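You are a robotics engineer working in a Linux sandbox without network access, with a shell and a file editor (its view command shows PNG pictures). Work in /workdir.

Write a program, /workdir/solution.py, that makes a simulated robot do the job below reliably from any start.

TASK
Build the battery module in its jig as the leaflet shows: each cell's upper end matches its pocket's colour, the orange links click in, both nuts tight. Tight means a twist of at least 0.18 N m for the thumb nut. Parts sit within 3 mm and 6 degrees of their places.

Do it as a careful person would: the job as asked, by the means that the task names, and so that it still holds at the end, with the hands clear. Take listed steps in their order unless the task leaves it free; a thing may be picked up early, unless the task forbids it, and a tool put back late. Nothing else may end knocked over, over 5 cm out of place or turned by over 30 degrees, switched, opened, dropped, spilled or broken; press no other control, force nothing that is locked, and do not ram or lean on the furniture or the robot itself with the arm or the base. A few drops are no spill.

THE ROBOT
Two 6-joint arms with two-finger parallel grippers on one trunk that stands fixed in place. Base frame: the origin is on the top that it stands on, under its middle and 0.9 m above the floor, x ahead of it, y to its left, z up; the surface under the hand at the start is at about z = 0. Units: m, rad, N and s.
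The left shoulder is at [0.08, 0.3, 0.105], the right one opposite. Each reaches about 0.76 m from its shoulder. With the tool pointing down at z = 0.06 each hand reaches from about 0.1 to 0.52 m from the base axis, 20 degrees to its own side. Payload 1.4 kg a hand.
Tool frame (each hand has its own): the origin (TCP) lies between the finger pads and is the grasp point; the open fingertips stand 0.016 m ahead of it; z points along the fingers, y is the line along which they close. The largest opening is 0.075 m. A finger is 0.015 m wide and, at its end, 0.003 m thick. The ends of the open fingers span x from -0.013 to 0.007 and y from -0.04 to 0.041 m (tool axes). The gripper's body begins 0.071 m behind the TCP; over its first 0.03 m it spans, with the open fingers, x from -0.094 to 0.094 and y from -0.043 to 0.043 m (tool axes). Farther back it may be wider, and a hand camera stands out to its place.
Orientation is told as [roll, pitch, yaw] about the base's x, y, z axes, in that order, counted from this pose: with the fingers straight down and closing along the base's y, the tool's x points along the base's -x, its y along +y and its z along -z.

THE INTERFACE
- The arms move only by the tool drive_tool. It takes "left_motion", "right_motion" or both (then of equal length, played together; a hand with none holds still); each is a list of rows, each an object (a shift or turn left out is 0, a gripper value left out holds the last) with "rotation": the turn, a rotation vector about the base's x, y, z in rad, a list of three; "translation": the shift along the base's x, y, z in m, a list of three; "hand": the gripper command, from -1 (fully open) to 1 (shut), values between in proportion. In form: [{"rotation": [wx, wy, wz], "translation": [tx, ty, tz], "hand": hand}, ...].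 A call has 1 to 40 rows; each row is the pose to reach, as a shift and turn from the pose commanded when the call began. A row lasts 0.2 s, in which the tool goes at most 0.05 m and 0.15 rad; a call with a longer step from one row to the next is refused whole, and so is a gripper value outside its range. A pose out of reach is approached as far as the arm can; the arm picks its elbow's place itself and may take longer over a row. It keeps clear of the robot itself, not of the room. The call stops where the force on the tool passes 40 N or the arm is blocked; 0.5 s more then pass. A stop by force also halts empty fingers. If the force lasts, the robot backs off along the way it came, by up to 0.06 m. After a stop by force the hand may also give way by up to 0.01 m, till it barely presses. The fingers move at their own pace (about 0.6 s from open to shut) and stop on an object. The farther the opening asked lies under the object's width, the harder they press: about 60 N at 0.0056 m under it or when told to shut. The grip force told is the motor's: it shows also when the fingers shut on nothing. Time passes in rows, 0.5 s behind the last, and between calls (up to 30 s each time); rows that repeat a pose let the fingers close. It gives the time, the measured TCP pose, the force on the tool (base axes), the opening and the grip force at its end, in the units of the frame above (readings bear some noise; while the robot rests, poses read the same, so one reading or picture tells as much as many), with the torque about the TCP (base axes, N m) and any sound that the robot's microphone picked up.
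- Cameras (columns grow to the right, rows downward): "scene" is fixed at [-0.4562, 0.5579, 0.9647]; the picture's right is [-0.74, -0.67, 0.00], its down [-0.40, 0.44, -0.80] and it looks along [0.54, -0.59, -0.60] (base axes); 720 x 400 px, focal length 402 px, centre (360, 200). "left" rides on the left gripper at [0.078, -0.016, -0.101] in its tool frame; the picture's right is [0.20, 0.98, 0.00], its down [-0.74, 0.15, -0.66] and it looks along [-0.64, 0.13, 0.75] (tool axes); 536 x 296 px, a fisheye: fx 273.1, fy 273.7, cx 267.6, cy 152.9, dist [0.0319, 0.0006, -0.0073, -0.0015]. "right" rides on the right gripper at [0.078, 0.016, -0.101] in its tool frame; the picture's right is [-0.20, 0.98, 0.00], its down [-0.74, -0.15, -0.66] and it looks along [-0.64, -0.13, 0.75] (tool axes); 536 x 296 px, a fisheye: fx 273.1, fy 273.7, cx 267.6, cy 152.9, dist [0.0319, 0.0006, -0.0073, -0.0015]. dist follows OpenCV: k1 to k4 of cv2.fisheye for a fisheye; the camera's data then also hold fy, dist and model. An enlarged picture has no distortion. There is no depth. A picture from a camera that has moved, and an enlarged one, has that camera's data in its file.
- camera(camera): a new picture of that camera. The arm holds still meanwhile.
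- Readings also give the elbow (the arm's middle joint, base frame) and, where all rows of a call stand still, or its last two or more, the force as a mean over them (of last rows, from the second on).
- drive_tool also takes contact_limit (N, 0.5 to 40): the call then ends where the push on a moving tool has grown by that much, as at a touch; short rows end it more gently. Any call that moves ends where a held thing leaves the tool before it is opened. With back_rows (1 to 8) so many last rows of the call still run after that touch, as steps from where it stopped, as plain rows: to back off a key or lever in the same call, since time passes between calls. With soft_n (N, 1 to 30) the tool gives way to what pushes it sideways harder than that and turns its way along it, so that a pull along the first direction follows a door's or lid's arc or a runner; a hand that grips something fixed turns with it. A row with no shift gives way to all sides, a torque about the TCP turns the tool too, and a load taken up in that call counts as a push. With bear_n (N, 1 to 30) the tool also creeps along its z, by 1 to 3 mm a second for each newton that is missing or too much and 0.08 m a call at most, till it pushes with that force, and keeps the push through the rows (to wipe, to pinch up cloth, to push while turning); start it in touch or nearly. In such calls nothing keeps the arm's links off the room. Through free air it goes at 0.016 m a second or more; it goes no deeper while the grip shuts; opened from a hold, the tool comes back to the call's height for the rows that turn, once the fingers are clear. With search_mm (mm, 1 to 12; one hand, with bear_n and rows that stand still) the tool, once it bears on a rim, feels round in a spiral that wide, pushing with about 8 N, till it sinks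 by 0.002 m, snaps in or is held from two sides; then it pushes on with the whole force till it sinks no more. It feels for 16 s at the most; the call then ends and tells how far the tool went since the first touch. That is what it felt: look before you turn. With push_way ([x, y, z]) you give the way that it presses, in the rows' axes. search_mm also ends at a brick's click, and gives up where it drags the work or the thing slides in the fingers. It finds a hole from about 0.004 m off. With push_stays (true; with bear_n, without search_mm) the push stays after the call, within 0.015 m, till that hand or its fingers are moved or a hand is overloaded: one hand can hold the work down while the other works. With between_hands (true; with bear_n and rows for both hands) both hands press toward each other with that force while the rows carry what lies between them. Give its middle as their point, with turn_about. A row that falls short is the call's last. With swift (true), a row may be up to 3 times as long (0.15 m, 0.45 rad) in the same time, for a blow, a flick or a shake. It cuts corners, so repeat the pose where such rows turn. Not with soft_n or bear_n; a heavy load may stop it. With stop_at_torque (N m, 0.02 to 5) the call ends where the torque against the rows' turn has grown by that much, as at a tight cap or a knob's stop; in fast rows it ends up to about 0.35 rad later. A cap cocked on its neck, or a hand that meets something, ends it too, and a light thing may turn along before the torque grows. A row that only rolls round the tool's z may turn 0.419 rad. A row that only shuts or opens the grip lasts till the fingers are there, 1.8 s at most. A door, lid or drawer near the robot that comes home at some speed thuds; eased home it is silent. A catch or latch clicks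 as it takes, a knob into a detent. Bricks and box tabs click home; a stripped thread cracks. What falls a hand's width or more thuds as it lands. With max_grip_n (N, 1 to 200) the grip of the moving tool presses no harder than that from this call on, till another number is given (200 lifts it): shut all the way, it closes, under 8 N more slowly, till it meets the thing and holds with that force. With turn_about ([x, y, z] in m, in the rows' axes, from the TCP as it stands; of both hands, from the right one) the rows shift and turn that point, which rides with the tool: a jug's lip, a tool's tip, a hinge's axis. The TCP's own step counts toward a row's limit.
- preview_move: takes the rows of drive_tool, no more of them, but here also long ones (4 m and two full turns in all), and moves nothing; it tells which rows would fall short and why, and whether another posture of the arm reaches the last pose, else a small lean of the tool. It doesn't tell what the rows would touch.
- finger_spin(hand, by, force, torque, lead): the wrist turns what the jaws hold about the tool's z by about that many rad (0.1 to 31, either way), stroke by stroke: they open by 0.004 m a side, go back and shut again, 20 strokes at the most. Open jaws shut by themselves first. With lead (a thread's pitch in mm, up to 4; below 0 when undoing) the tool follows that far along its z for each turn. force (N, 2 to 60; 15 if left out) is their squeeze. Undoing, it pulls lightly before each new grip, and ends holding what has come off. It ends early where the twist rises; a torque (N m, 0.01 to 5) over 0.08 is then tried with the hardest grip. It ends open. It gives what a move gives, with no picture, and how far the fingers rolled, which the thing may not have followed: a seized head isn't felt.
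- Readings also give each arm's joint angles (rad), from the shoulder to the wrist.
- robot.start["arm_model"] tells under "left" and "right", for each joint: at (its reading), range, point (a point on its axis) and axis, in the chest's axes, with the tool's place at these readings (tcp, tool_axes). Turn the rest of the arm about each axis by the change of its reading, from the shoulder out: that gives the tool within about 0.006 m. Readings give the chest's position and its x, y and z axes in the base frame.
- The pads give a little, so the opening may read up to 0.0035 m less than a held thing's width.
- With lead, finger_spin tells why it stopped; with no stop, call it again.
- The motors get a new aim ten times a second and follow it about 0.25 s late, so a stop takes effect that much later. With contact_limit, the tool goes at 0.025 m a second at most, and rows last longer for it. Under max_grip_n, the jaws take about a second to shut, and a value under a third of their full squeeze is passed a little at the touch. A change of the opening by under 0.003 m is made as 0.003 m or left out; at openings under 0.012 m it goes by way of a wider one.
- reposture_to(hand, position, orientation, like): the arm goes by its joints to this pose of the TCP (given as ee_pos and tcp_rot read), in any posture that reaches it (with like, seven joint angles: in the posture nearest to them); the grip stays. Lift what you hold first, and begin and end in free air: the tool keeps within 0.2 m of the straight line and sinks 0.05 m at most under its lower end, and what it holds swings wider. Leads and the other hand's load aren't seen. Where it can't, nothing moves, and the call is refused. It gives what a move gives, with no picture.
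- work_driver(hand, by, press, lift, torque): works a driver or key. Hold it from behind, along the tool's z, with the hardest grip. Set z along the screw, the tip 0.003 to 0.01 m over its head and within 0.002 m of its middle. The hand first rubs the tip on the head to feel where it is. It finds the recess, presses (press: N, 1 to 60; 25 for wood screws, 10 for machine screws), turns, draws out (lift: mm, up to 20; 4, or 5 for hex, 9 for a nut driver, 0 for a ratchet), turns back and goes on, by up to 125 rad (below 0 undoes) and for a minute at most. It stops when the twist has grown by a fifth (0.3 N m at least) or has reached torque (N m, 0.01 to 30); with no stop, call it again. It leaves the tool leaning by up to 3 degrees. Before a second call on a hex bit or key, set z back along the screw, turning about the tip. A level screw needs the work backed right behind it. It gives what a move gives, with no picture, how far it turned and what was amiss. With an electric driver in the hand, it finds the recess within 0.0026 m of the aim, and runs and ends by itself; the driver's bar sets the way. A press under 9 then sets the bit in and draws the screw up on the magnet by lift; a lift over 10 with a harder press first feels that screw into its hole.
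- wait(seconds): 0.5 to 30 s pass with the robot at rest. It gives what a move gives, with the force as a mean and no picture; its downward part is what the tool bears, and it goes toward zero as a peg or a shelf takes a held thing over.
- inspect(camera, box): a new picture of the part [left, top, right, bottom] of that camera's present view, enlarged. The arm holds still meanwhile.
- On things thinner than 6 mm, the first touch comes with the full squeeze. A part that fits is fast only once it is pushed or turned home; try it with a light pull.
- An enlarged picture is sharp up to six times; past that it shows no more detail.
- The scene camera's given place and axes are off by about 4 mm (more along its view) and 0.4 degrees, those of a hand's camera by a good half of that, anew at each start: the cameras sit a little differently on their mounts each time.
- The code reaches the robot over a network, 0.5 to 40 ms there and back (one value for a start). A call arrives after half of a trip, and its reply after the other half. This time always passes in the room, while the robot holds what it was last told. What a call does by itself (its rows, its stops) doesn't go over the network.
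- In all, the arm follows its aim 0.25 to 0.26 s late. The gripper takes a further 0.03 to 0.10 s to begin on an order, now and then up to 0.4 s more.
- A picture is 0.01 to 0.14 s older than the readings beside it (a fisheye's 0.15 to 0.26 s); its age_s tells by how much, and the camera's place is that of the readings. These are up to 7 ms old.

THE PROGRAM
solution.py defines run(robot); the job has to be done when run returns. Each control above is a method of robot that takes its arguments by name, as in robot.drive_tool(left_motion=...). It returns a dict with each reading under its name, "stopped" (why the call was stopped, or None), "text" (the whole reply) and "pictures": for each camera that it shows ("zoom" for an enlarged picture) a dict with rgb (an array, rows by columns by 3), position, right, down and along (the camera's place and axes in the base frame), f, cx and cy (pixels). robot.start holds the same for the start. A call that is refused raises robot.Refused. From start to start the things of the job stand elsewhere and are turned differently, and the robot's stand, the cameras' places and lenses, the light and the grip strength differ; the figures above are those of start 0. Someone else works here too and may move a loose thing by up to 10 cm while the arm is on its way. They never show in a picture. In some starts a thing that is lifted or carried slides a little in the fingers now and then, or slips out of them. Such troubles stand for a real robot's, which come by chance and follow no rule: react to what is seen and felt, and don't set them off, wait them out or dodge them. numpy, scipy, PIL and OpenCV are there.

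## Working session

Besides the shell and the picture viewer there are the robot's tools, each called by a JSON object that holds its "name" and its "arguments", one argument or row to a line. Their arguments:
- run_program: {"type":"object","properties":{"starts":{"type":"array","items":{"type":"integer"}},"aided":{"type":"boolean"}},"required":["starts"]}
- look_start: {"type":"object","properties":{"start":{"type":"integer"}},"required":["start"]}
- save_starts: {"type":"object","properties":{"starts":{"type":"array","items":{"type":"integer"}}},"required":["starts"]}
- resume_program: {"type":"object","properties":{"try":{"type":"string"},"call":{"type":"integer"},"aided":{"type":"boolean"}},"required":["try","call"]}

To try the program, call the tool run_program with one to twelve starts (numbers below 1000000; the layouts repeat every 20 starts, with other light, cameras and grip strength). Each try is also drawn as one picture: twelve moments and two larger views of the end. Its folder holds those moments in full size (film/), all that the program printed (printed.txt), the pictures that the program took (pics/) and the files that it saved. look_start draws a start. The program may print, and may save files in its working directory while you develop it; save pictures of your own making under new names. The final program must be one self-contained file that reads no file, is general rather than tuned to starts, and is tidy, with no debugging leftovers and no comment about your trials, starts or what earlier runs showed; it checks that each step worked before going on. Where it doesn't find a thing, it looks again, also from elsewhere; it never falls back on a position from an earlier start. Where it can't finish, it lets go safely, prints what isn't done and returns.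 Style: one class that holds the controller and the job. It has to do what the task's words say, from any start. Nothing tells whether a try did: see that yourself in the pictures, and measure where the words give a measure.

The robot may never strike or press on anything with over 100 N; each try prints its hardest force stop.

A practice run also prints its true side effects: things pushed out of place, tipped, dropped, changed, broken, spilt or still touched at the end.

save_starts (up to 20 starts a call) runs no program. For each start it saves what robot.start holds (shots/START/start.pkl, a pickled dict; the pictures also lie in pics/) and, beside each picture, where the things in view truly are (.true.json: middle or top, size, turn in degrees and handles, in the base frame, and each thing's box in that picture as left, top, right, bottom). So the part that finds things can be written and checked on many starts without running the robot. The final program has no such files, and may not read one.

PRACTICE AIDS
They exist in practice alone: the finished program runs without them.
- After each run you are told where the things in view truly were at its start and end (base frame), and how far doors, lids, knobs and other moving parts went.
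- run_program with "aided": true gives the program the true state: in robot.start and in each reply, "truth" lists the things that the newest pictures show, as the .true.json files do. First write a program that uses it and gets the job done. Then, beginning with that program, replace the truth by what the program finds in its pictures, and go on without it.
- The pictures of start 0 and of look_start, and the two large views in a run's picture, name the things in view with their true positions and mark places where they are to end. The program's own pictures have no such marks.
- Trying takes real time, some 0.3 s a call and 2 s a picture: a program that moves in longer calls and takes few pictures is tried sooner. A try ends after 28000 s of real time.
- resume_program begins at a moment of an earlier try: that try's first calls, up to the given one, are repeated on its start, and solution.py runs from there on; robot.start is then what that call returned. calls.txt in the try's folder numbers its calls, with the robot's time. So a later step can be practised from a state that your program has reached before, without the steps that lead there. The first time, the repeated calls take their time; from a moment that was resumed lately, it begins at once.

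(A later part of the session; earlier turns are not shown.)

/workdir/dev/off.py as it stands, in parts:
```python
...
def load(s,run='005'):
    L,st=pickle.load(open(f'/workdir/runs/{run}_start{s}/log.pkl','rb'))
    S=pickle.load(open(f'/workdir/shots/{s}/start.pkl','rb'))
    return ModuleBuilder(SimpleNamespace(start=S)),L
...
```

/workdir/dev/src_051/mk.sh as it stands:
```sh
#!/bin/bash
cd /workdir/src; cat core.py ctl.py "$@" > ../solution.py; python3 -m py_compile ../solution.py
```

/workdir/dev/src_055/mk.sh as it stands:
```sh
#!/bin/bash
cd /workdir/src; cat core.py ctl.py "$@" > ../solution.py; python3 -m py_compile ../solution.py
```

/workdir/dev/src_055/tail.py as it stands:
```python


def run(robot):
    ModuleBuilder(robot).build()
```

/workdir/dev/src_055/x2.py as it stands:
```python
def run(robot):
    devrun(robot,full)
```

View /tmp/m.png

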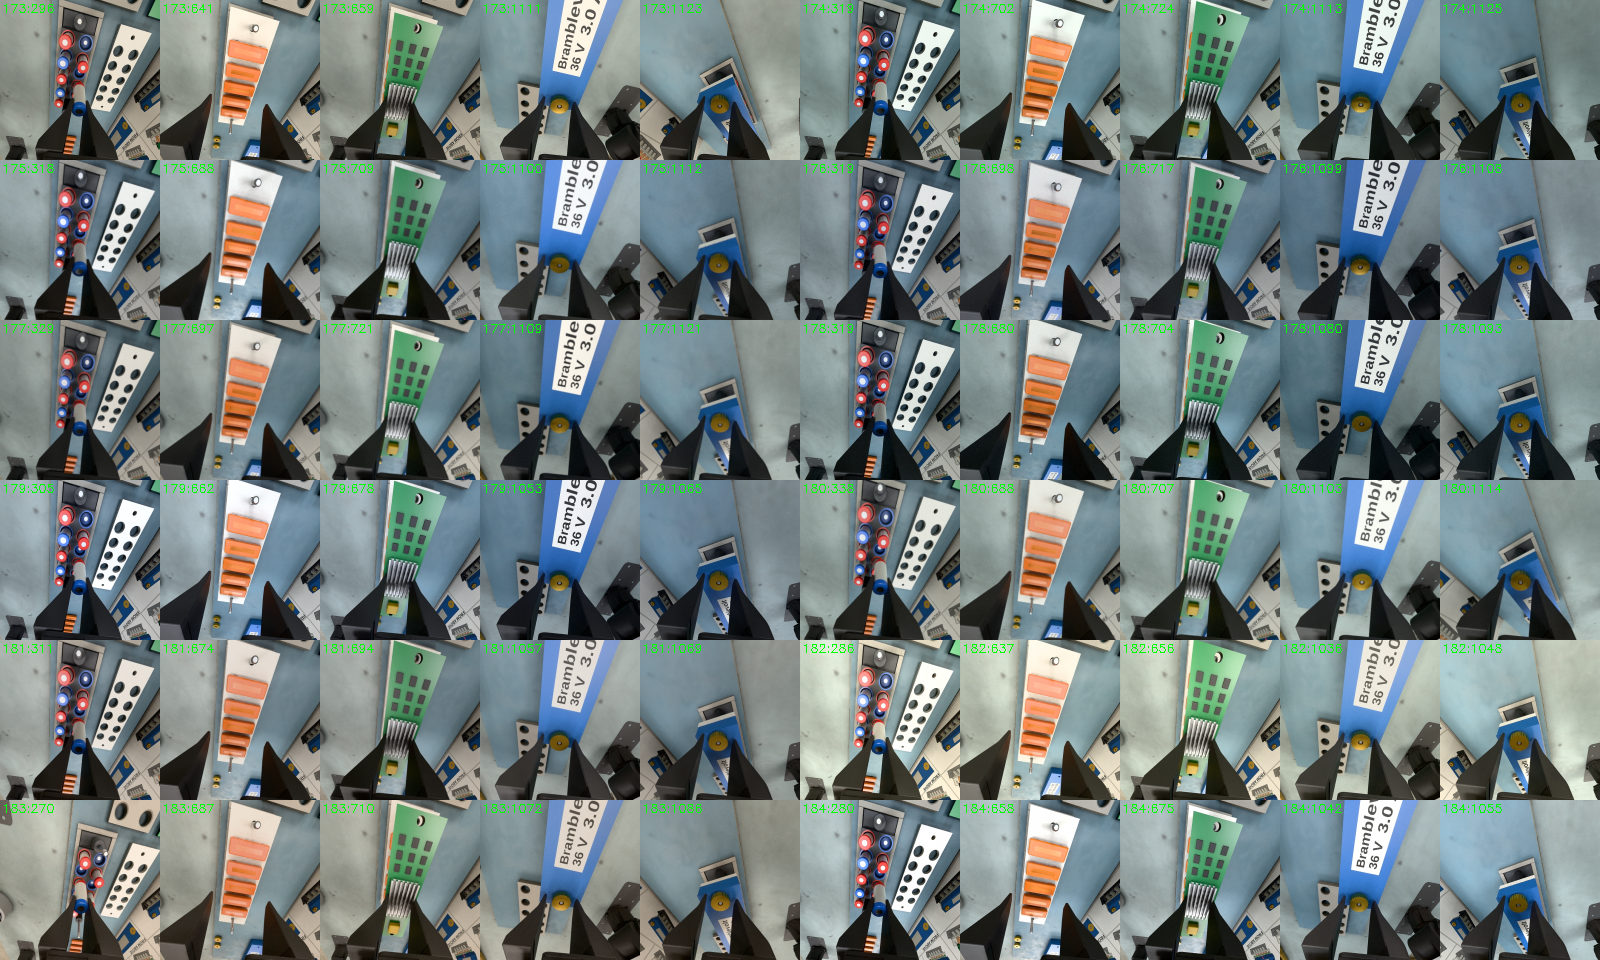

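```bash
cd /workdir; ls runs/055_start173; sed -n '300,306p' runs/055_start173/calls.txt | cut -c1-260; for d in runs/055_start*; do echo "$d snap $(grep -c snap $d/calls.txt) thud $(grep -c thud $d/calls.txt) left $(grep -c 'left the' $d/calls.txt) grip30 $(grep -c 'max_grip_n.\{0,4\}30' $d/calls.txt) bear $(grep -c bear_n $d/calls.txt) printed: $(cat $d/printed.txt | tr '\n' '|')"; done
```

```text
calls.txt
film
film.png
pics
printed.txt
solution.py
300 378.0 s inspect
301 379.4 s drive_tool
302 380.3 s drive_tool
303 380.3 s inspect
304 381.2 s drive_tool
305 382.2 s drive_tool
306 383.7 s drive_tool
runs/055_start173 snap 0 thud 0 left 0 grip30 0 bear 0 printed: The module is built and both nuts are tight.|
runs/055_start174 snap 0 thud 0 left 0 grip30 0 bear 0 printed: The module is built and both nuts are tight.|
runs/055_start175 snap 0 thud 0 left 0 grip30 0 bear 0 printed: The module is built and both nuts are tight.|
runs/055_start176 snap 0 thud 0 left 0 grip30 0 bear 0 printed: The module is built and both nuts are tight.|
runs/055_start177 snap 0 thud 0 left 0 grip30 0 bear 0 printed: The module is built and both nuts are tight.|
runs/055_start178 snap 0 thud 0 left 0 grip30 0 bear 0 printed: The module is built and both nuts are tight.|
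runs/055_start179 snap 0 thud 0 left 0 grip30 0 bear 0 printed: The module is built and both nuts are tight.|
runs/055_start180 snap 0 thud 0 left 0 grip30 0 bear 0 printed: The module is built and both nuts are tight.|
runs/055_start181 snap 0 thud 0 left 0 grip30 0 bear 0 printed: The module is built and both nuts are tight.|
runs/055_start182 snap 0 thud 0 left 0 grip30 0 bear 0 printed: The module is built and both nuts are tight.|
runs/055_start183 snap 0 thud 0 left 0 grip30 0 bear 0 printed: The module is built and both nuts are tight.|
runs/055_start184 snap 0 thud 0 left 0 grip30 0 bear 0 printed: The module is built and both nuts are tight.|
```

View /workdir/runs/055_start184/film.png

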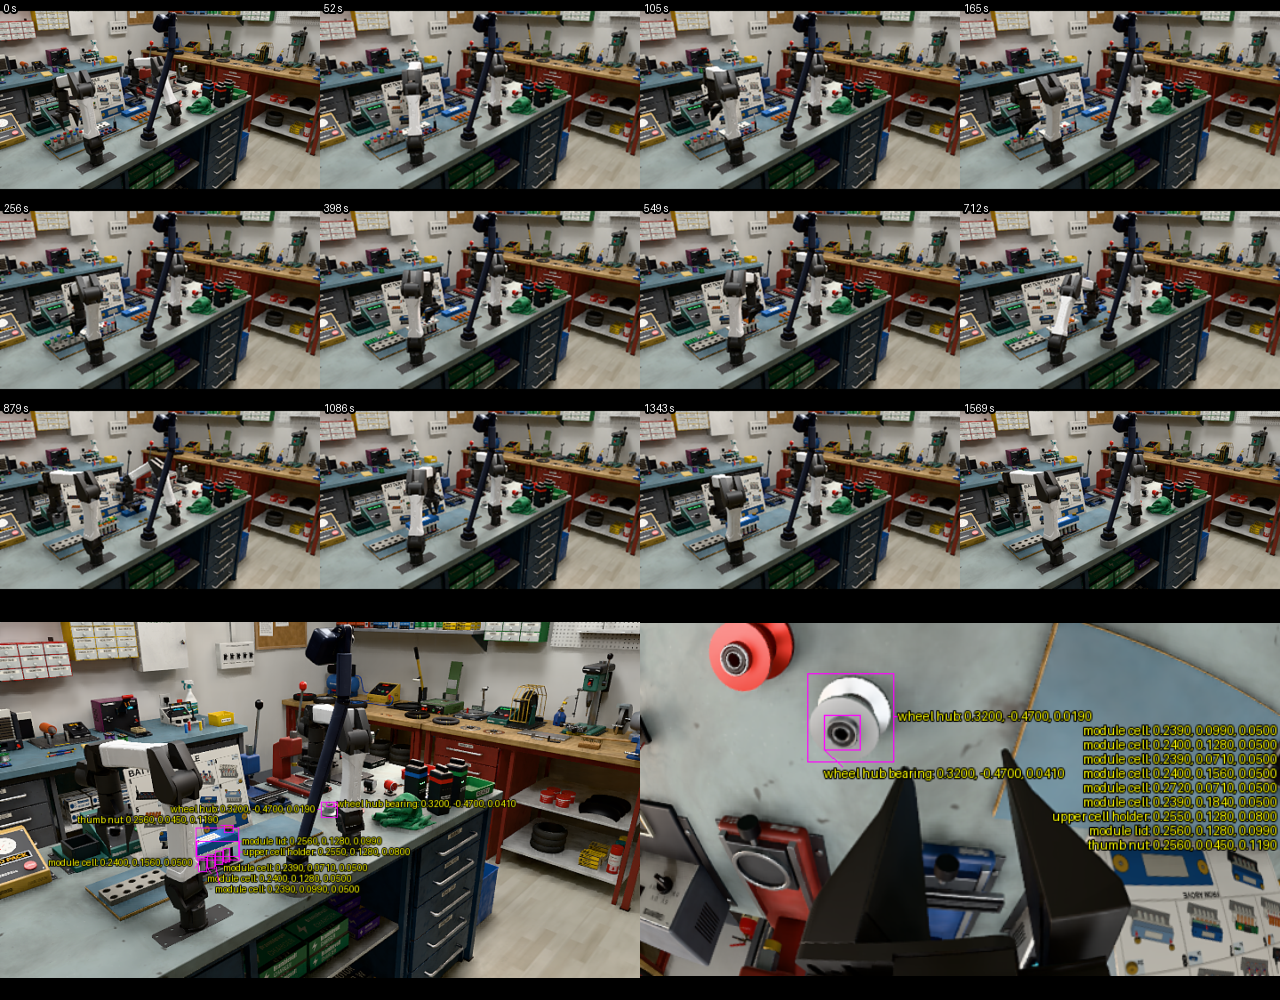

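```bash
cd /workdir; python3 - <<'E'
import glob,json,numpy as np
for d in sorted(glob.glob('runs/055_start*')):
    fs=sorted(glob.glob(d+'/pics/*_zoom.json'),key=lambda f:int(f.split('/')[-1].split('_')[0]));J=[json.load(open(f)) for f in fs];n=[int(f.split('/')[-1].split('_')[0]) for f in fs]
    f0=np.median([j['f'] for j in J]);P=np.array([j['position'] for j in J])
    print(d[-3:],'pics',len(J),'enlarged later',[k for k,j in zip(n,J) if k>70 and j['f']>1.25*f0],'low looks',int((P[:,2]<.168).sum()),'high looks after survey',int(((P[:,2]>.245)&(np.array(n)>70)).sum()))
E
cd src; ./mk.sh job.py devtail.py x2.py
```

```text
173 pics 233 enlarged later [] low looks 43 high looks after survey 70
174 pics 213 enlarged later [] low looks 44 high looks after survey 57
175 pics 213 enlarged later [] low looks 44 high looks after survey 54
176 pics 211 enlarged later [] low looks 44 high looks after survey 52
177 pics 212 enlarged later [] low looks 49 high looks after survey 66
178 pics 211 enlarged later [] low looks 44 high looks after survey 49
179 pics 214 enlarged later [] low looks 44 high looks after survey 49
180 pics 218 enlarged later [] low looks 44 high looks after survey 56
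181 pics 211 enlarged later [] low looks 44 high looks after survey 47
182 pics 214 enlarged later [] low looks 44 high looks after survey 73
183 pics 212 enlarged later [] low looks 44 high looks after survey 55
184 pics 212 enlarged later [] low looks 45 high looks after survey 70
```

{"name": "run_program", "arguments": {
  "starts": [237,239,240,244,247,249,250,251,252,253],
  "aided": true
}}

```text
start 237: the program ran to its end; ended at 1665 s after 1110 calls; force stops 0; side effects: none; picture: runs/056_start237/film.png
truly, at the start (base frame, m): module cell middle [0.284, 0.401, 0.045], turned -90.0 degrees; module cell middle [0.284, 0.329, 0.045], turned -90.0 degrees; module cell middle [0.284, 0.365, 0.045], turned -90.0 degrees; module cell middle [0.284, 0.293, 0.045], turned -90.0 degrees; module cell middle [0.284, 0.257, 0.045], turned -90.0 degrees; module cell middle [0.328, 0.401, 0.045], turned -90.0 degrees; module cell middle [0.328, 0.329, 0.045], turned -90.0 degrees; module cell middle [0.328, 0.365, 0.045], turned -90.0 degrees; module cell middle [0.328, 0.293, 0.045], turned -90.0 degrees; module cell middle [0.328, 0.257, 0.045], turned -90.0 degrees; upper cell holder middle [0.356, 0.127, 0.018], turned -90.0 degrees; protection board middle [0.386, 0.329, 0.023], turned -90.0 degrees; module lid middle [0.382, -0.214, 0.026], turned -90.0 degrees; cell link middle [0.286, -0.132, 0.019], turned -90.0 degrees; cell link middle [0.286, -0.17, 0.019], turned -90.0 degrees; cell link middle [0.286, -0.208, 0.019], turned -90.0 degrees
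truly, at the end (base frame, m): module cell middle [0.273, 0.156, 0.05], turned -89.0 degrees; module cell middle [0.273, 0.072, 0.05], turned -120.0 degrees; module cell middle [0.272, 0.1, 0.05], turned -46.0 degrees; module cell middle [0.24, 0.156, 0.05], turned -88.0 degrees; module cell middle [0.239, 0.071, 0.05], turned -29.0 degrees; module cell middle [0.273, 0.184, 0.05], turned -91.0 degrees; module cell middle [0.24, 0.184, 0.05], turned -90.0 degrees; module cell middle [0.273, 0.128, 0.05], turned -80.0 degrees; module cell middle [0.239, 0.128, 0.05], turned -89.0 degrees; module cell middle [0.239, 0.1, 0.05], turned -74.0 degrees; upper cell holder middle [0.255, 0.128, 0.08], turned -90.0 degrees; protection board middle [0.255, 0.127, 0.097], turned -90.0 degrees; module lid middle [0.255, 0.128, 0.099], turned -90.0 degrees; thumb nut middle [0.256, 0.045, 0.119], turned -72.0 degrees; wheel hub bearing middle [0.32, -0.47, 0.041], slid to 0.0 (shut 0.0, open 0.007); wheel hub middle [0.32, -0.47, 0.019], turned 0.0 degrees
truly, parts that move: wheel hub bearing slides from 0 (shut) to 7 (open) mm: 0 at the start, 0 to 0 on the way, 0 at the end
The module is built and both nuts are tight.
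cpu 61 pics 227

start 239: the program ran to its end; ended at 1557 s after 1028 calls; force stops 0; side effects: none; picture: runs/056_start239/film.png
truly, at the start (base frame, m): module cell middle [0.284, 0.401, 0.045], turned -90.0 degrees; module cell middle [0.284, 0.329, 0.045], turned -90.0 degrees; module cell middle [0.284, 0.365, 0.045], turned -90.0 degrees; module cell middle [0.284, 0.293, 0.045], turned -90.0 degrees; module cell middle [0.284, 0.257, 0.045], turned -90.0 degrees; module cell middle [0.328, 0.401, 0.045], turned -90.0 degrees; module cell middle [0.328, 0.329, 0.045], turned -90.0 degrees; module cell middle [0.328, 0.365, 0.045], turned -90.0 degrees; module cell middle [0.328, 0.293, 0.045], turned -90.0 degrees; module cell middle [0.328, 0.257, 0.045], turned -90.0 degrees; upper cell holder middle [0.356, 0.127, 0.018], turned -90.0 degrees; protection board middle [0.386, 0.329, 0.023], turned -90.0 degrees; module lid middle [0.382, -0.214, 0.026], turned -90.0 degrees; cell link middle [0.286, -0.132, 0.019], turned -90.0 degrees; cell link middle [0.286, -0.17, 0.019], turned -90.0 degrees; cell link middle [0.286, -0.208, 0.019], turned -90.0 degrees
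truly, at the end (base frame, m): module cell middle [0.273, 0.155, 0.05], turned -90.0 degrees; module cell middle [0.272, 0.071, 0.05], turned -118.0 degrees; module cell middle [0.273, 0.099, 0.05], turned -45.0 degrees; module cell middle [0.24, 0.155, 0.05], turned -91.0 degrees; module cell middle [0.24, 0.071, 0.05], turned -30.0 degrees; module cell middle [0.272, 0.183, 0.05], turned -90.0 degrees; module cell middle [0.24, 0.183, 0.05], turned -90.0 degrees; module cell middle [0.273, 0.127, 0.05], turned -90.0 degrees; module cell middle [0.24, 0.127, 0.05], turned -88.0 degrees; module cell middle [0.24, 0.099, 0.05], turned -166.0 degrees; upper cell holder middle [0.256, 0.128, 0.08], turned -90.0 degrees; protection board middle [0.256, 0.128, 0.097], turned -90.0 degrees; module lid middle [0.256, 0.127, 0.099], turned -90.0 degrees; thumb nut middle [0.256, 0.045, 0.119], turned -83.0 degrees; wheel hub bearing middle [0.32, -0.47, 0.041], slid to 0.0 (shut 0.0, open 0.007); wheel hub middle [0.32, -0.47, 0.019], turned 0.0 degrees
truly, parts that move: wheel hub bearing slides from 0 (shut) to 7 (open) mm: 0 at the start, 0 to 0 on the way, 0 at the end
The module is built and both nuts are tight.
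cpu 49 pics 221

start 240: the program ran to its end; ended at 1554 s after 1021 calls; force stops 0; side effects: none; picture: runs/056_start240/film.png
truly, at the start (base frame, m): module cell middle [0.284, 0.401, 0.045], turned -90.0 degrees; module cell middle [0.284, 0.329, 0.045], turned -90.0 degrees; module cell middle [0.284, 0.365, 0.045], turned -90.0 degrees; module cell middle [0.284, 0.293, 0.045], turned -90.0 degrees; module cell middle [0.284, 0.257, 0.045], turned -90.0 degrees; module cell middle [0.328, 0.401, 0.045], turned -90.0 degrees; module cell middle [0.328, 0.329, 0.045], turned -90.0 degrees; module cell middle [0.328, 0.365, 0.045], turned -90.0 degrees; module cell middle [0.328, 0.293, 0.045], turned -90.0 degrees; module cell middle [0.328, 0.257, 0.045], turned -90.0 degrees; upper cell holder middle [0.356, 0.127, 0.018], turned -90.0 degrees; protection board middle [0.386, 0.329, 0.023], turned -90.0 degrees; module lid middle [0.382, -0.214, 0.026], turned -90.0 degrees; cell link middle [0.286, -0.132, 0.019], turned -90.0 degrees; cell link middle [0.286, -0.17, 0.019], turned -90.0 degrees; cell link middle [0.286, -0.208, 0.019], turned -90.0 degrees
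truly, at the end (base frame, m): module cell middle [0.273, 0.155, 0.05], turned -91.0 degrees; module cell middle [0.273, 0.071, 0.05], turned 0.0 degrees; module cell middle [0.272, 0.099, 0.05], turned -45.0 degrees; module cell middle [0.24, 0.155, 0.05], turned -91.0 degrees; module cell middle [0.24, 0.071, 0.05], turned -31.0 degrees; module cell middle [0.273, 0.183, 0.05], turned -91.0 degrees; module cell middle [0.24, 0.183, 0.05], turned -91.0 degrees; module cell middle [0.273, 0.127, 0.05], turned -91.0 degrees; module cell middle [0.24, 0.127, 0.05], turned -90.0 degrees; module cell middle [0.239, 0.099, 0.05], turned 0.0 degrees; upper cell holder middle [0.256, 0.127, 0.08], turned -90.0 degrees; protection board middle [0.256, 0.127, 0.097], turned -90.0 degrees; module lid middle [0.256, 0.127, 0.099], turned -90.0 degrees; thumb nut middle [0.256, 0.045, 0.119], turned 165.0 degrees; thumb nut middle [0.256, 0.209, 0.119], turned 167.0 degrees; wheel hub bearing middle [0.32, -0.47, 0.041], slid to 0.0 (shut 0.0, open 0.007)
truly, parts that move: wheel hub bearing slides from 0 (shut) to 7 (open) mm: 0 at the start, 0 to 0 on the way, 0 at the end
The module is built and both nuts are tight.
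cpu 52 pics 212

start 244: the program ran to its end; ended at 1574 s after 1013 calls; force stops 0; side effects: none; picture: runs/056_start244/film.png
truly, at the start (base frame, m): module cell middle [0.284, 0.401, 0.045], turned -90.0 degrees; module cell middle [0.284, 0.329, 0.045], turned -90.0 degrees; module cell middle [0.284, 0.365, 0.045], turned -90.0 degrees; module cell middle [0.284, 0.293, 0.045], turned -90.0 degrees; module cell middle [0.284, 0.257, 0.045], turned -90.0 degrees; module cell middle [0.328, 0.401, 0.045], turned -90.0 degrees; module cell middle [0.328, 0.329, 0.045], turned -90.0 degrees; module cell middle [0.328, 0.365, 0.045], turned -90.0 degrees; module cell middle [0.328, 0.293, 0.045], turned -90.0 degrees; module cell middle [0.328, 0.257, 0.045], turned -90.0 degrees; upper cell holder middle [0.356, 0.127, 0.018], turned -90.0 degrees; protection board middle [0.386, 0.329, 0.023], turned -90.0 degrees; module lid middle [0.382, -0.214, 0.026], turned -90.0 degrees; cell link middle [0.286, -0.132, 0.019], turned -90.0 degrees; cell link middle [0.286, -0.17, 0.019], turned -90.0 degrees; cell link middle [0.286, -0.208, 0.019], turned -90.0 degrees
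truly, at the end (base frame, m): module cell middle [0.272, 0.156, 0.05], turned -90.0 degrees; module cell middle [0.272, 0.072, 0.05], turned -119.0 degrees; module cell middle [0.272, 0.099, 0.05], turned -38.0 degrees; module cell middle [0.24, 0.156, 0.05], turned -88.0 degrees; module cell middle [0.239, 0.071, 0.05], turned -28.0 degrees; module cell middle [0.272, 0.184, 0.05], turned -89.0 degrees; module cell middle [0.24, 0.184, 0.05], turned -89.0 degrees; module cell middle [0.273, 0.128, 0.05], turned -90.0 degrees; module cell middle [0.239, 0.127, 0.05], turned -90.0 degrees; module cell middle [0.239, 0.099, 0.05], turned 1.0 degrees; upper cell holder middle [0.255, 0.128, 0.08], turned -90.0 degrees; protection board middle [0.256, 0.128, 0.097], turned -90.0 degrees; module lid middle [0.256, 0.128, 0.099], turned -90.0 degrees; thumb nut middle [0.256, 0.045, 0.119], turned -76.0 degrees; wheel hub bearing middle [0.32, -0.47, 0.041], slid to 0.0 (shut 0.0, open 0.007); wheel hub middle [0.32, -0.47, 0.019], turned 0.0 degrees
truly, parts that move: wheel hub bearing slides from 0 (shut) to 7 (open) mm: 0 at the start, 0 to 0 on the way, 0 at the end
The module is built and both nuts are tight.
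cpu 53 pics 212

start 247: the program ran to its end; ended at 1543 s after 992 calls; force stops 0; side effects: none; picture: runs/056_start247/film.png
truly, at the start (base frame, m): module cell middle [0.284, 0.401, 0.045], turned -90.0 degrees; module cell middle [0.284, 0.329, 0.045], turned -90.0 degrees; module cell middle [0.284, 0.365, 0.045], turned -90.0 degrees; module cell middle [0.284, 0.293, 0.045], turned -90.0 degrees; module cell middle [0.284, 0.257, 0.045], turned -90.0 degrees; module cell middle [0.328, 0.401, 0.045], turned -90.0 degrees; module cell middle [0.328, 0.329, 0.045], turned -90.0 degrees; module cell middle [0.328, 0.365, 0.045], turned -90.0 degrees; module cell middle [0.328, 0.293, 0.045], turned -90.0 degrees; module cell middle [0.328, 0.257, 0.045], turned -90.0 degrees; upper cell holder middle [0.356, 0.127, 0.018], turned -90.0 degrees; protection board middle [0.386, 0.329, 0.023], turned -90.0 degrees; module lid middle [0.382, -0.214, 0.026], turned -90.0 degrees; cell link middle [0.286, -0.132, 0.019], turned -90.0 degrees; cell link middle [0.286, -0.17, 0.019], turned -90.0 degrees; cell link middle [0.286, -0.208, 0.019], turned -90.0 degrees
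truly, at the end (base frame, m): module cell middle [0.272, 0.155, 0.05], turned -91.0 degrees; module cell middle [0.273, 0.072, 0.05], turned -124.0 degrees; module cell middle [0.272, 0.099, 0.05], turned -45.0 degrees; module cell middle [0.24, 0.155, 0.05], turned -89.0 degrees; module cell middle [0.24, 0.072, 0.05], turned -84.0 degrees; module cell middle [0.273, 0.183, 0.05], turned -90.0 degrees; module cell middle [0.24, 0.183, 0.05], turned -91.0 degrees; module cell middle [0.273, 0.128, 0.05], turned -91.0 degrees; module cell middle [0.24, 0.128, 0.05], turned -86.0 degrees; module cell middle [0.24, 0.099, 0.05], turned -76.0 degrees; upper cell holder middle [0.256, 0.128, 0.08], turned -90.0 degrees; protection board middle [0.255, 0.128, 0.097], turned -90.0 degrees; module lid middle [0.256, 0.128, 0.099], turned -90.0 degrees; thumb nut middle [0.256, 0.045, 0.119], turned -178.0 degrees; wheel hub bearing middle [0.32, -0.47, 0.041], slid to 0.0 (shut 0.0, open 0.007); wheel hub middle [0.32, -0.47, 0.019], turned 0.0 degrees
truly, parts that move: wheel hub bearing slides from 0 (shut) to 7 (open) mm: 0 at the start, 0 to 0 on the way, 0 at the end
The module is built and both nuts are tight.
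cpu 63 pics 213

start 249: the program ran to its end; ended at 1585 s after 1043 calls; force stops 0; side effects: none; picture: runs/056_start249/film.png
truly, at the start (base frame, m): module cell middle [0.284, 0.401, 0.045], turned -90.0 degrees; module cell middle [0.284, 0.329, 0.045], turned -90.0 degrees; module cell middle [0.284, 0.365, 0.045], turned -90.0 degrees; module cell middle [0.284, 0.293, 0.045], turned -90.0 degrees; module cell middle [0.284, 0.257, 0.045], turned -90.0 degrees; module cell middle [0.328, 0.401, 0.045], turned -90.0 degrees; module cell middle [0.328, 0.329, 0.045], turned -90.0 degrees; module cell middle [0.328, 0.365, 0.045], turned -90.0 degrees; module cell middle [0.328, 0.293, 0.045], turned -90.0 degrees; module cell middle [0.328, 0.257, 0.045], turned -90.0 degrees; upper cell holder middle [0.356, 0.127, 0.018], turned -90.0 degrees; protection board middle [0.386, 0.329, 0.023], turned -90.0 degrees; module lid middle [0.382, -0.214, 0.026], turned -90.0 degrees; cell link middle [0.286, -0.132, 0.019], turned -90.0 degrees; cell link middle [0.286, -0.17, 0.019], turned -90.0 degrees; cell link middle [0.286, -0.208, 0.019], turned -90.0 degrees
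truly, at the end (base frame, m): module cell middle [0.273, 0.155, 0.05], turned -91.0 degrees; module cell middle [0.273, 0.071, 0.05], turned -121.0 degrees; module cell middle [0.272, 0.099, 0.05], turned -46.0 degrees; module cell middle [0.239, 0.155, 0.05], turned -90.0 degrees; module cell middle [0.239, 0.071, 0.05], turned -33.0 degrees; module cell middle [0.273, 0.183, 0.05], turned -91.0 degrees; module cell middle [0.24, 0.183, 0.05], turned -91.0 degrees; module cell middle [0.273, 0.127, 0.05], turned -90.0 degrees; module cell middle [0.24, 0.127, 0.05], turned -90.0 degrees; module cell middle [0.239, 0.099, 0.05], turned -1.0 degrees; upper cell holder middle [0.256, 0.128, 0.08], turned -90.0 degrees; protection board middle [0.255, 0.127, 0.097], turned -90.0 degrees; module lid middle [0.255, 0.127, 0.099], turned -90.0 degrees; thumb nut middle [0.256, 0.045, 0.119], turned -77.0 degrees; wheel hub bearing middle [0.32, -0.47, 0.041], slid to 0.0 (shut 0.0, open 0.007); wheel hub middle [0.32, -0.47, 0.019], turned 0.0 degrees
truly, parts that move: wheel hub bearing slides from 0 (shut) to 7 (open) mm: 0 at the start, 0 to 0 on the way, 0 at the end
The module is built and both nuts are tight.
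cpu 53 pics 213

start 250: the program ran to its end; ended at 1666 s after 1109 calls; force stops 0; side effects: none; picture: runs/056_start250/film.png
truly, at the start (base frame, m): module cell middle [0.284, 0.401, 0.045], turned -90.0 degrees; module cell middle [0.284, 0.329, 0.045], turned -90.0 degrees; module cell middle [0.284, 0.365, 0.045], turned -90.0 degrees; module cell middle [0.284, 0.293, 0.045], turned -90.0 degrees; module cell middle [0.284, 0.257, 0.045], turned -90.0 degrees; module cell middle [0.328, 0.401, 0.045], turned -90.0 degrees; module cell middle [0.328, 0.329, 0.045], turned -90.0 degrees; module cell middle [0.328, 0.365, 0.045], turned -90.0 degrees; module cell middle [0.328, 0.293, 0.045], turned -90.0 degrees; module cell middle [0.328, 0.257, 0.045], turned -90.0 degrees; upper cell holder middle [0.356, 0.127, 0.018], turned -90.0 degrees; protection board middle [0.386, 0.329, 0.023], turned -90.0 degrees; module lid middle [0.382, -0.214, 0.026], turned -90.0 degrees; cell link middle [0.286, -0.132, 0.019], turned -90.0 degrees; cell link middle [0.286, -0.17, 0.019], turned -90.0 degrees; cell link middle [0.286, -0.208, 0.019], turned -90.0 degrees
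truly, at the end (base frame, m): module cell middle [0.273, 0.155, 0.05], turned -90.0 degrees; module cell middle [0.273, 0.071, 0.05], turned -120.0 degrees; module cell middle [0.272, 0.099, 0.05], turned -45.0 degrees; module cell middle [0.24, 0.155, 0.05], turned -89.0 degrees; module cell middle [0.239, 0.071, 0.05], turned -88.0 degrees; module cell middle [0.272, 0.183, 0.05], turned -90.0 degrees; module cell middle [0.239, 0.183, 0.05], turned -91.0 degrees; module cell middle [0.272, 0.127, 0.05], turned -89.0 degrees; module cell middle [0.239, 0.127, 0.05], turned -91.0 degrees; module cell middle [0.24, 0.099, 0.05], turned 1.0 degrees; upper cell holder middle [0.255, 0.127, 0.08], turned -90.0 degrees; protection board middle [0.255, 0.127, 0.097], turned -90.0 degrees; module lid middle [0.255, 0.127, 0.099], turned -90.0 degrees; thumb nut middle [0.256, 0.045, 0.119], turned -75.0 degrees; wheel hub bearing middle [0.32, -0.47, 0.041], slid to 0.0 (shut 0.0, open 0.007); wheel hub middle [0.32, -0.47, 0.019], turned 0.0 degrees
truly, parts that move: wheel hub bearing slides from 0 (shut) to 7 (open) mm: 0 at the start, 0 to 0 on the way, 0 at the end
The module is built and both nuts are tight.
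cpu 56 pics 226

start 251: the program ran to its end; ended at 1554 s after 1015 calls; force stops 0; side effects: none; picture: runs/056_start251/film.png
truly, at the start (base frame, m): module cell middle [0.284, 0.401, 0.045], turned -90.0 degrees; module cell middle [0.284, 0.329, 0.045], turned -90.0 degrees; module cell middle [0.284, 0.365, 0.045], turned -90.0 degrees; module cell middle [0.284, 0.293, 0.045], turned -90.0 degrees; module cell middle [0.284, 0.257, 0.045], turned -90.0 degrees; module cell middle [0.328, 0.401, 0.045], turned -90.0 degrees; module cell middle [0.328, 0.329, 0.045], turned -90.0 degrees; module cell middle [0.328, 0.365, 0.045], turned -90.0 degrees; module cell middle [0.328, 0.293, 0.045], turned -90.0 degrees; module cell middle [0.328, 0.257, 0.045], turned -90.0 degrees; upper cell holder middle [0.356, 0.127, 0.018], turned -90.0 degrees; protection board middle [0.386, 0.329, 0.023], turned -90.0 degrees; module lid middle [0.382, -0.214, 0.026], turned -90.0 degrees; cell link middle [0.286, -0.132, 0.019], turned -90.0 degrees; cell link middle [0.286, -0.17, 0.019], turned -90.0 degrees; cell link middle [0.286, -0.208, 0.019], turned -90.0 degrees
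truly, at the end (base frame, m): module cell middle [0.273, 0.155, 0.05], turned -90.0 degrees; module cell middle [0.273, 0.072, 0.05], turned -120.0 degrees; module cell middle [0.272, 0.1, 0.05], turned -45.0 degrees; module cell middle [0.24, 0.155, 0.05], turned -90.0 degrees; module cell middle [0.239, 0.072, 0.05], turned -88.0 degrees; module cell middle [0.273, 0.184, 0.05], turned -89.0 degrees; module cell middle [0.24, 0.184, 0.05], turned -89.0 degrees; module cell middle [0.273, 0.127, 0.05], turned -90.0 degrees; module cell middle [0.24, 0.127, 0.05], turned -90.0 degrees; module cell middle [0.239, 0.1, 0.05], turned -75.0 degrees; upper cell holder middle [0.256, 0.128, 0.08], turned -90.0 degrees; protection board middle [0.256, 0.128, 0.097], turned -90.0 degrees; module lid middle [0.256, 0.127, 0.099], turned -90.0 degrees; thumb nut middle [0.256, 0.045, 0.119], turned 170.0 degrees; wheel hub bearing middle [0.32, -0.47, 0.041], slid to 0.0 (shut 0.0, open 0.007); wheel hub middle [0.32, -0.47, 0.019], turned 0.0 degrees
truly, parts that move: wheel hub bearing slides from 0 (shut) to 7 (open) mm: 0 at the start, 0 to 0 on the way, 0 at the end
The module is built and both nuts are tight.
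cpu 51 pics 213

start 252: the program ran to its end; ended at 1521 s after 979 calls; force stops 0; side effects: none; picture: runs/056_start252/film.png
truly, at the start (base frame, m): module cell middle [0.284, 0.401, 0.045], turned -90.0 degrees; module cell middle [0.284, 0.329, 0.045], turned -90.0 degrees; module cell middle [0.284, 0.365, 0.045], turned -90.0 degrees; module cell middle [0.284, 0.293, 0.045], turned -90.0 degrees; module cell middle [0.284, 0.257, 0.045], turned -90.0 degrees; module cell middle [0.328, 0.401, 0.045], turned -90.0 degrees; module cell middle [0.328, 0.329, 0.045], turned -90.0 degrees; module cell middle [0.328, 0.365, 0.045], turned -90.0 degrees; module cell middle [0.328, 0.293, 0.045], turned -90.0 degrees; module cell middle [0.328, 0.257, 0.045], turned -90.0 degrees; upper cell holder middle [0.356, 0.127, 0.018], turned -90.0 degrees; protection board middle [0.386, 0.329, 0.023], turned -90.0 degrees; module lid middle [0.382, -0.214, 0.026], turned -90.0 degrees; cell link middle [0.286, -0.132, 0.019], turned -90.0 degrees; cell link middle [0.286, -0.17, 0.019], turned -90.0 degrees; cell link middle [0.286, -0.208, 0.019], turned -90.0 degrees
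truly, at the end (base frame, m): module cell middle [0.273, 0.155, 0.05], turned -90.0 degrees; module cell middle [0.272, 0.071, 0.05], turned -120.0 degrees; module cell middle [0.273, 0.099, 0.05], turned -50.0 degrees; module cell middle [0.24, 0.155, 0.05], turned -91.0 degrees; module cell middle [0.239, 0.072, 0.05], turned -89.0 degrees; module cell middle [0.273, 0.183, 0.05], turned -90.0 degrees; module cell middle [0.24, 0.183, 0.05], turned -90.0 degrees; module cell middle [0.273, 0.127, 0.05], turned -90.0 degrees; module cell middle [0.239, 0.127, 0.05], turned -90.0 degrees; module cell middle [0.24, 0.099, 0.05], turned 0.0 degrees; upper cell holder middle [0.256, 0.127, 0.08], turned -90.0 degrees; protection board middle [0.255, 0.126, 0.097], turned -90.0 degrees; module lid middle [0.256, 0.126, 0.099], turned -90.0 degrees; thumb nut middle [0.256, 0.045, 0.119], turned -69.0 degrees; wheel hub bearing middle [0.32, -0.47, 0.041], slid to 0.0 (shut 0.0, open 0.007); wheel hub middle [0.32, -0.47, 0.019], turned 0.0 degrees
truly, parts that move: wheel hub bearing slides from 0 (shut) to 7 (open) mm: 0 at the start, 0 to 0 on the way, 0 at the end
The module is built and both nuts are tight.
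cpu 52 pics 211

start 253: the program ran to its end; ended at 1568 s after 1014 calls; force stops 0; side effects: none; picture: runs/056_start253/film.png
truly, at the start (base frame, m): module cell middle [0.284, 0.401, 0.045], turned -90.0 degrees; module cell middle [0.284, 0.329, 0.045], turned -90.0 degrees; module cell middle [0.284, 0.365, 0.045], turned -90.0 degrees; module cell middle [0.284, 0.293, 0.045], turned -90.0 degrees; module cell middle [0.284, 0.257, 0.045], turned -90.0 degrees; module cell middle [0.328, 0.401, 0.045], turned -90.0 degrees; module cell middle [0.328, 0.329, 0.045], turned -90.0 degrees; module cell middle [0.328, 0.365, 0.045], turned -90.0 degrees; module cell middle [0.328, 0.293, 0.045], turned -90.0 degrees; module cell middle [0.328, 0.257, 0.045], turned -90.0 degrees; upper cell holder middle [0.356, 0.127, 0.018], turned -90.0 degrees; protection board middle [0.386, 0.329, 0.023], turned -90.0 degrees; module lid middle [0.382, -0.214, 0.026], turned -90.0 degrees; cell link middle [0.286, -0.132, 0.019], turned -90.0 degrees; cell link middle [0.286, -0.17, 0.019], turned -90.0 degrees; cell link middle [0.286, -0.208, 0.019], turned -90.0 degrees
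truly, at the end (base frame, m): module cell middle [0.273, 0.155, 0.05], turned -89.0 degrees; module cell middle [0.273, 0.071, 0.05], turned -120.0 degrees; module cell middle [0.272, 0.099, 0.05], turned -44.0 degrees; module cell middle [0.24, 0.155, 0.05], turned -91.0 degrees; module cell middle [0.239, 0.071, 0.05], turned -90.0 degrees; module cell middle [0.273, 0.183, 0.05], turned -91.0 degrees; module cell middle [0.24, 0.183, 0.05], turned -89.0 degrees; module cell middle [0.273, 0.127, 0.05], turned -91.0 degrees; module cell middle [0.24, 0.127, 0.05], turned -91.0 degrees; module cell middle [0.239, 0.099, 0.05], turned -78.0 degrees; upper cell holder middle [0.256, 0.127, 0.08], turned -90.0 degrees; protection board middle [0.256, 0.127, 0.097], turned -90.0 degrees; module lid middle [0.256, 0.128, 0.099], turned -90.0 degrees; thumb nut middle [0.256, 0.045, 0.119], turned -88.0 degrees; wheel hub bearing middle [0.32, -0.47, 0.041], slid to 0.0 (shut 0.0, open 0.007); wheel hub middle [0.32, -0.47, 0.019], turned 0.0 degrees
truly, parts that move: wheel hub bearing slides from 0 (shut) to 7 (open) mm: 0 at the start, 0 to 0 on the way, 0 at the end
The module is built and both nuts are tight.
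cpu 47 pics 213
```

```bash
cd /workdir/src; ./mk.sh job.py tail.py; cd ..; cmp solution.py runs/055_start173/solution.py && echo "identical to the tested clean build"; for d in runs/056_start*; do echo "${d#runs/056_} drops $(grep -c DROPPED $d/dev.txt) [$(grep DROPPED $d/dev.txt | grep -o "{.*}" | tail -1)] missed $(grep -c '<< take False' $d/dev.txt) letgoF $(grep -c '<< let_go False' $d/dev.txt) snaps $(grep -c 'heard: snap' $d/dev.txt) lowerF $(grep -c 'LOWER False' $d/dev.txt) twists $(grep TWIST $d/dev.txt | awk '{printf "%s ",$NF}')"; done
```

```text
identical to the tested clean build
start237 drops 2 [{'blue cell', 'thumb nut'}] missed 0 letgoF 0 snaps 5 lowerF 1 twists 0.28 0.30 0.34 
start239 drops 1 [{'protection board'}] missed 0 letgoF 0 snaps 5 lowerF 1 twists 0.34 0.43 0.35 
start240 drops 0 [] missed 0 letgoF 0 snaps 5 lowerF 0 twists 0.28 0.31 0.38 
start244 drops 0 [] missed 0 letgoF 0 snaps 5 lowerF 0 twists 0.32 0.31 0.35 
start247 drops 1 [{'blue cell'}] missed 1 letgoF 0 snaps 5 lowerF 0 twists 0.32 0.28 0.33 
start249 drops 0 [] missed 0 letgoF 0 snaps 5 lowerF 0 twists 0.35 0.32 0.35 
start250 drops 2 [{'thumb nut', 'lid'}] missed 1 letgoF 0 snaps 5 lowerF 0 twists 0.26 0.34 0.35 
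start251 drops 0 [] missed 0 letgoF 0 snaps 5 lowerF 0 twists 0.36 0.36 0.36 
start252 drops 0 [] missed 0 letgoF 0 snaps 5 lowerF 0 twists 0.30 0.31 0.39 
start253 drops 0 [] missed 0 letgoF 0 snaps 5 lowerF 0 twists 0.28 0.30 0.36 
```

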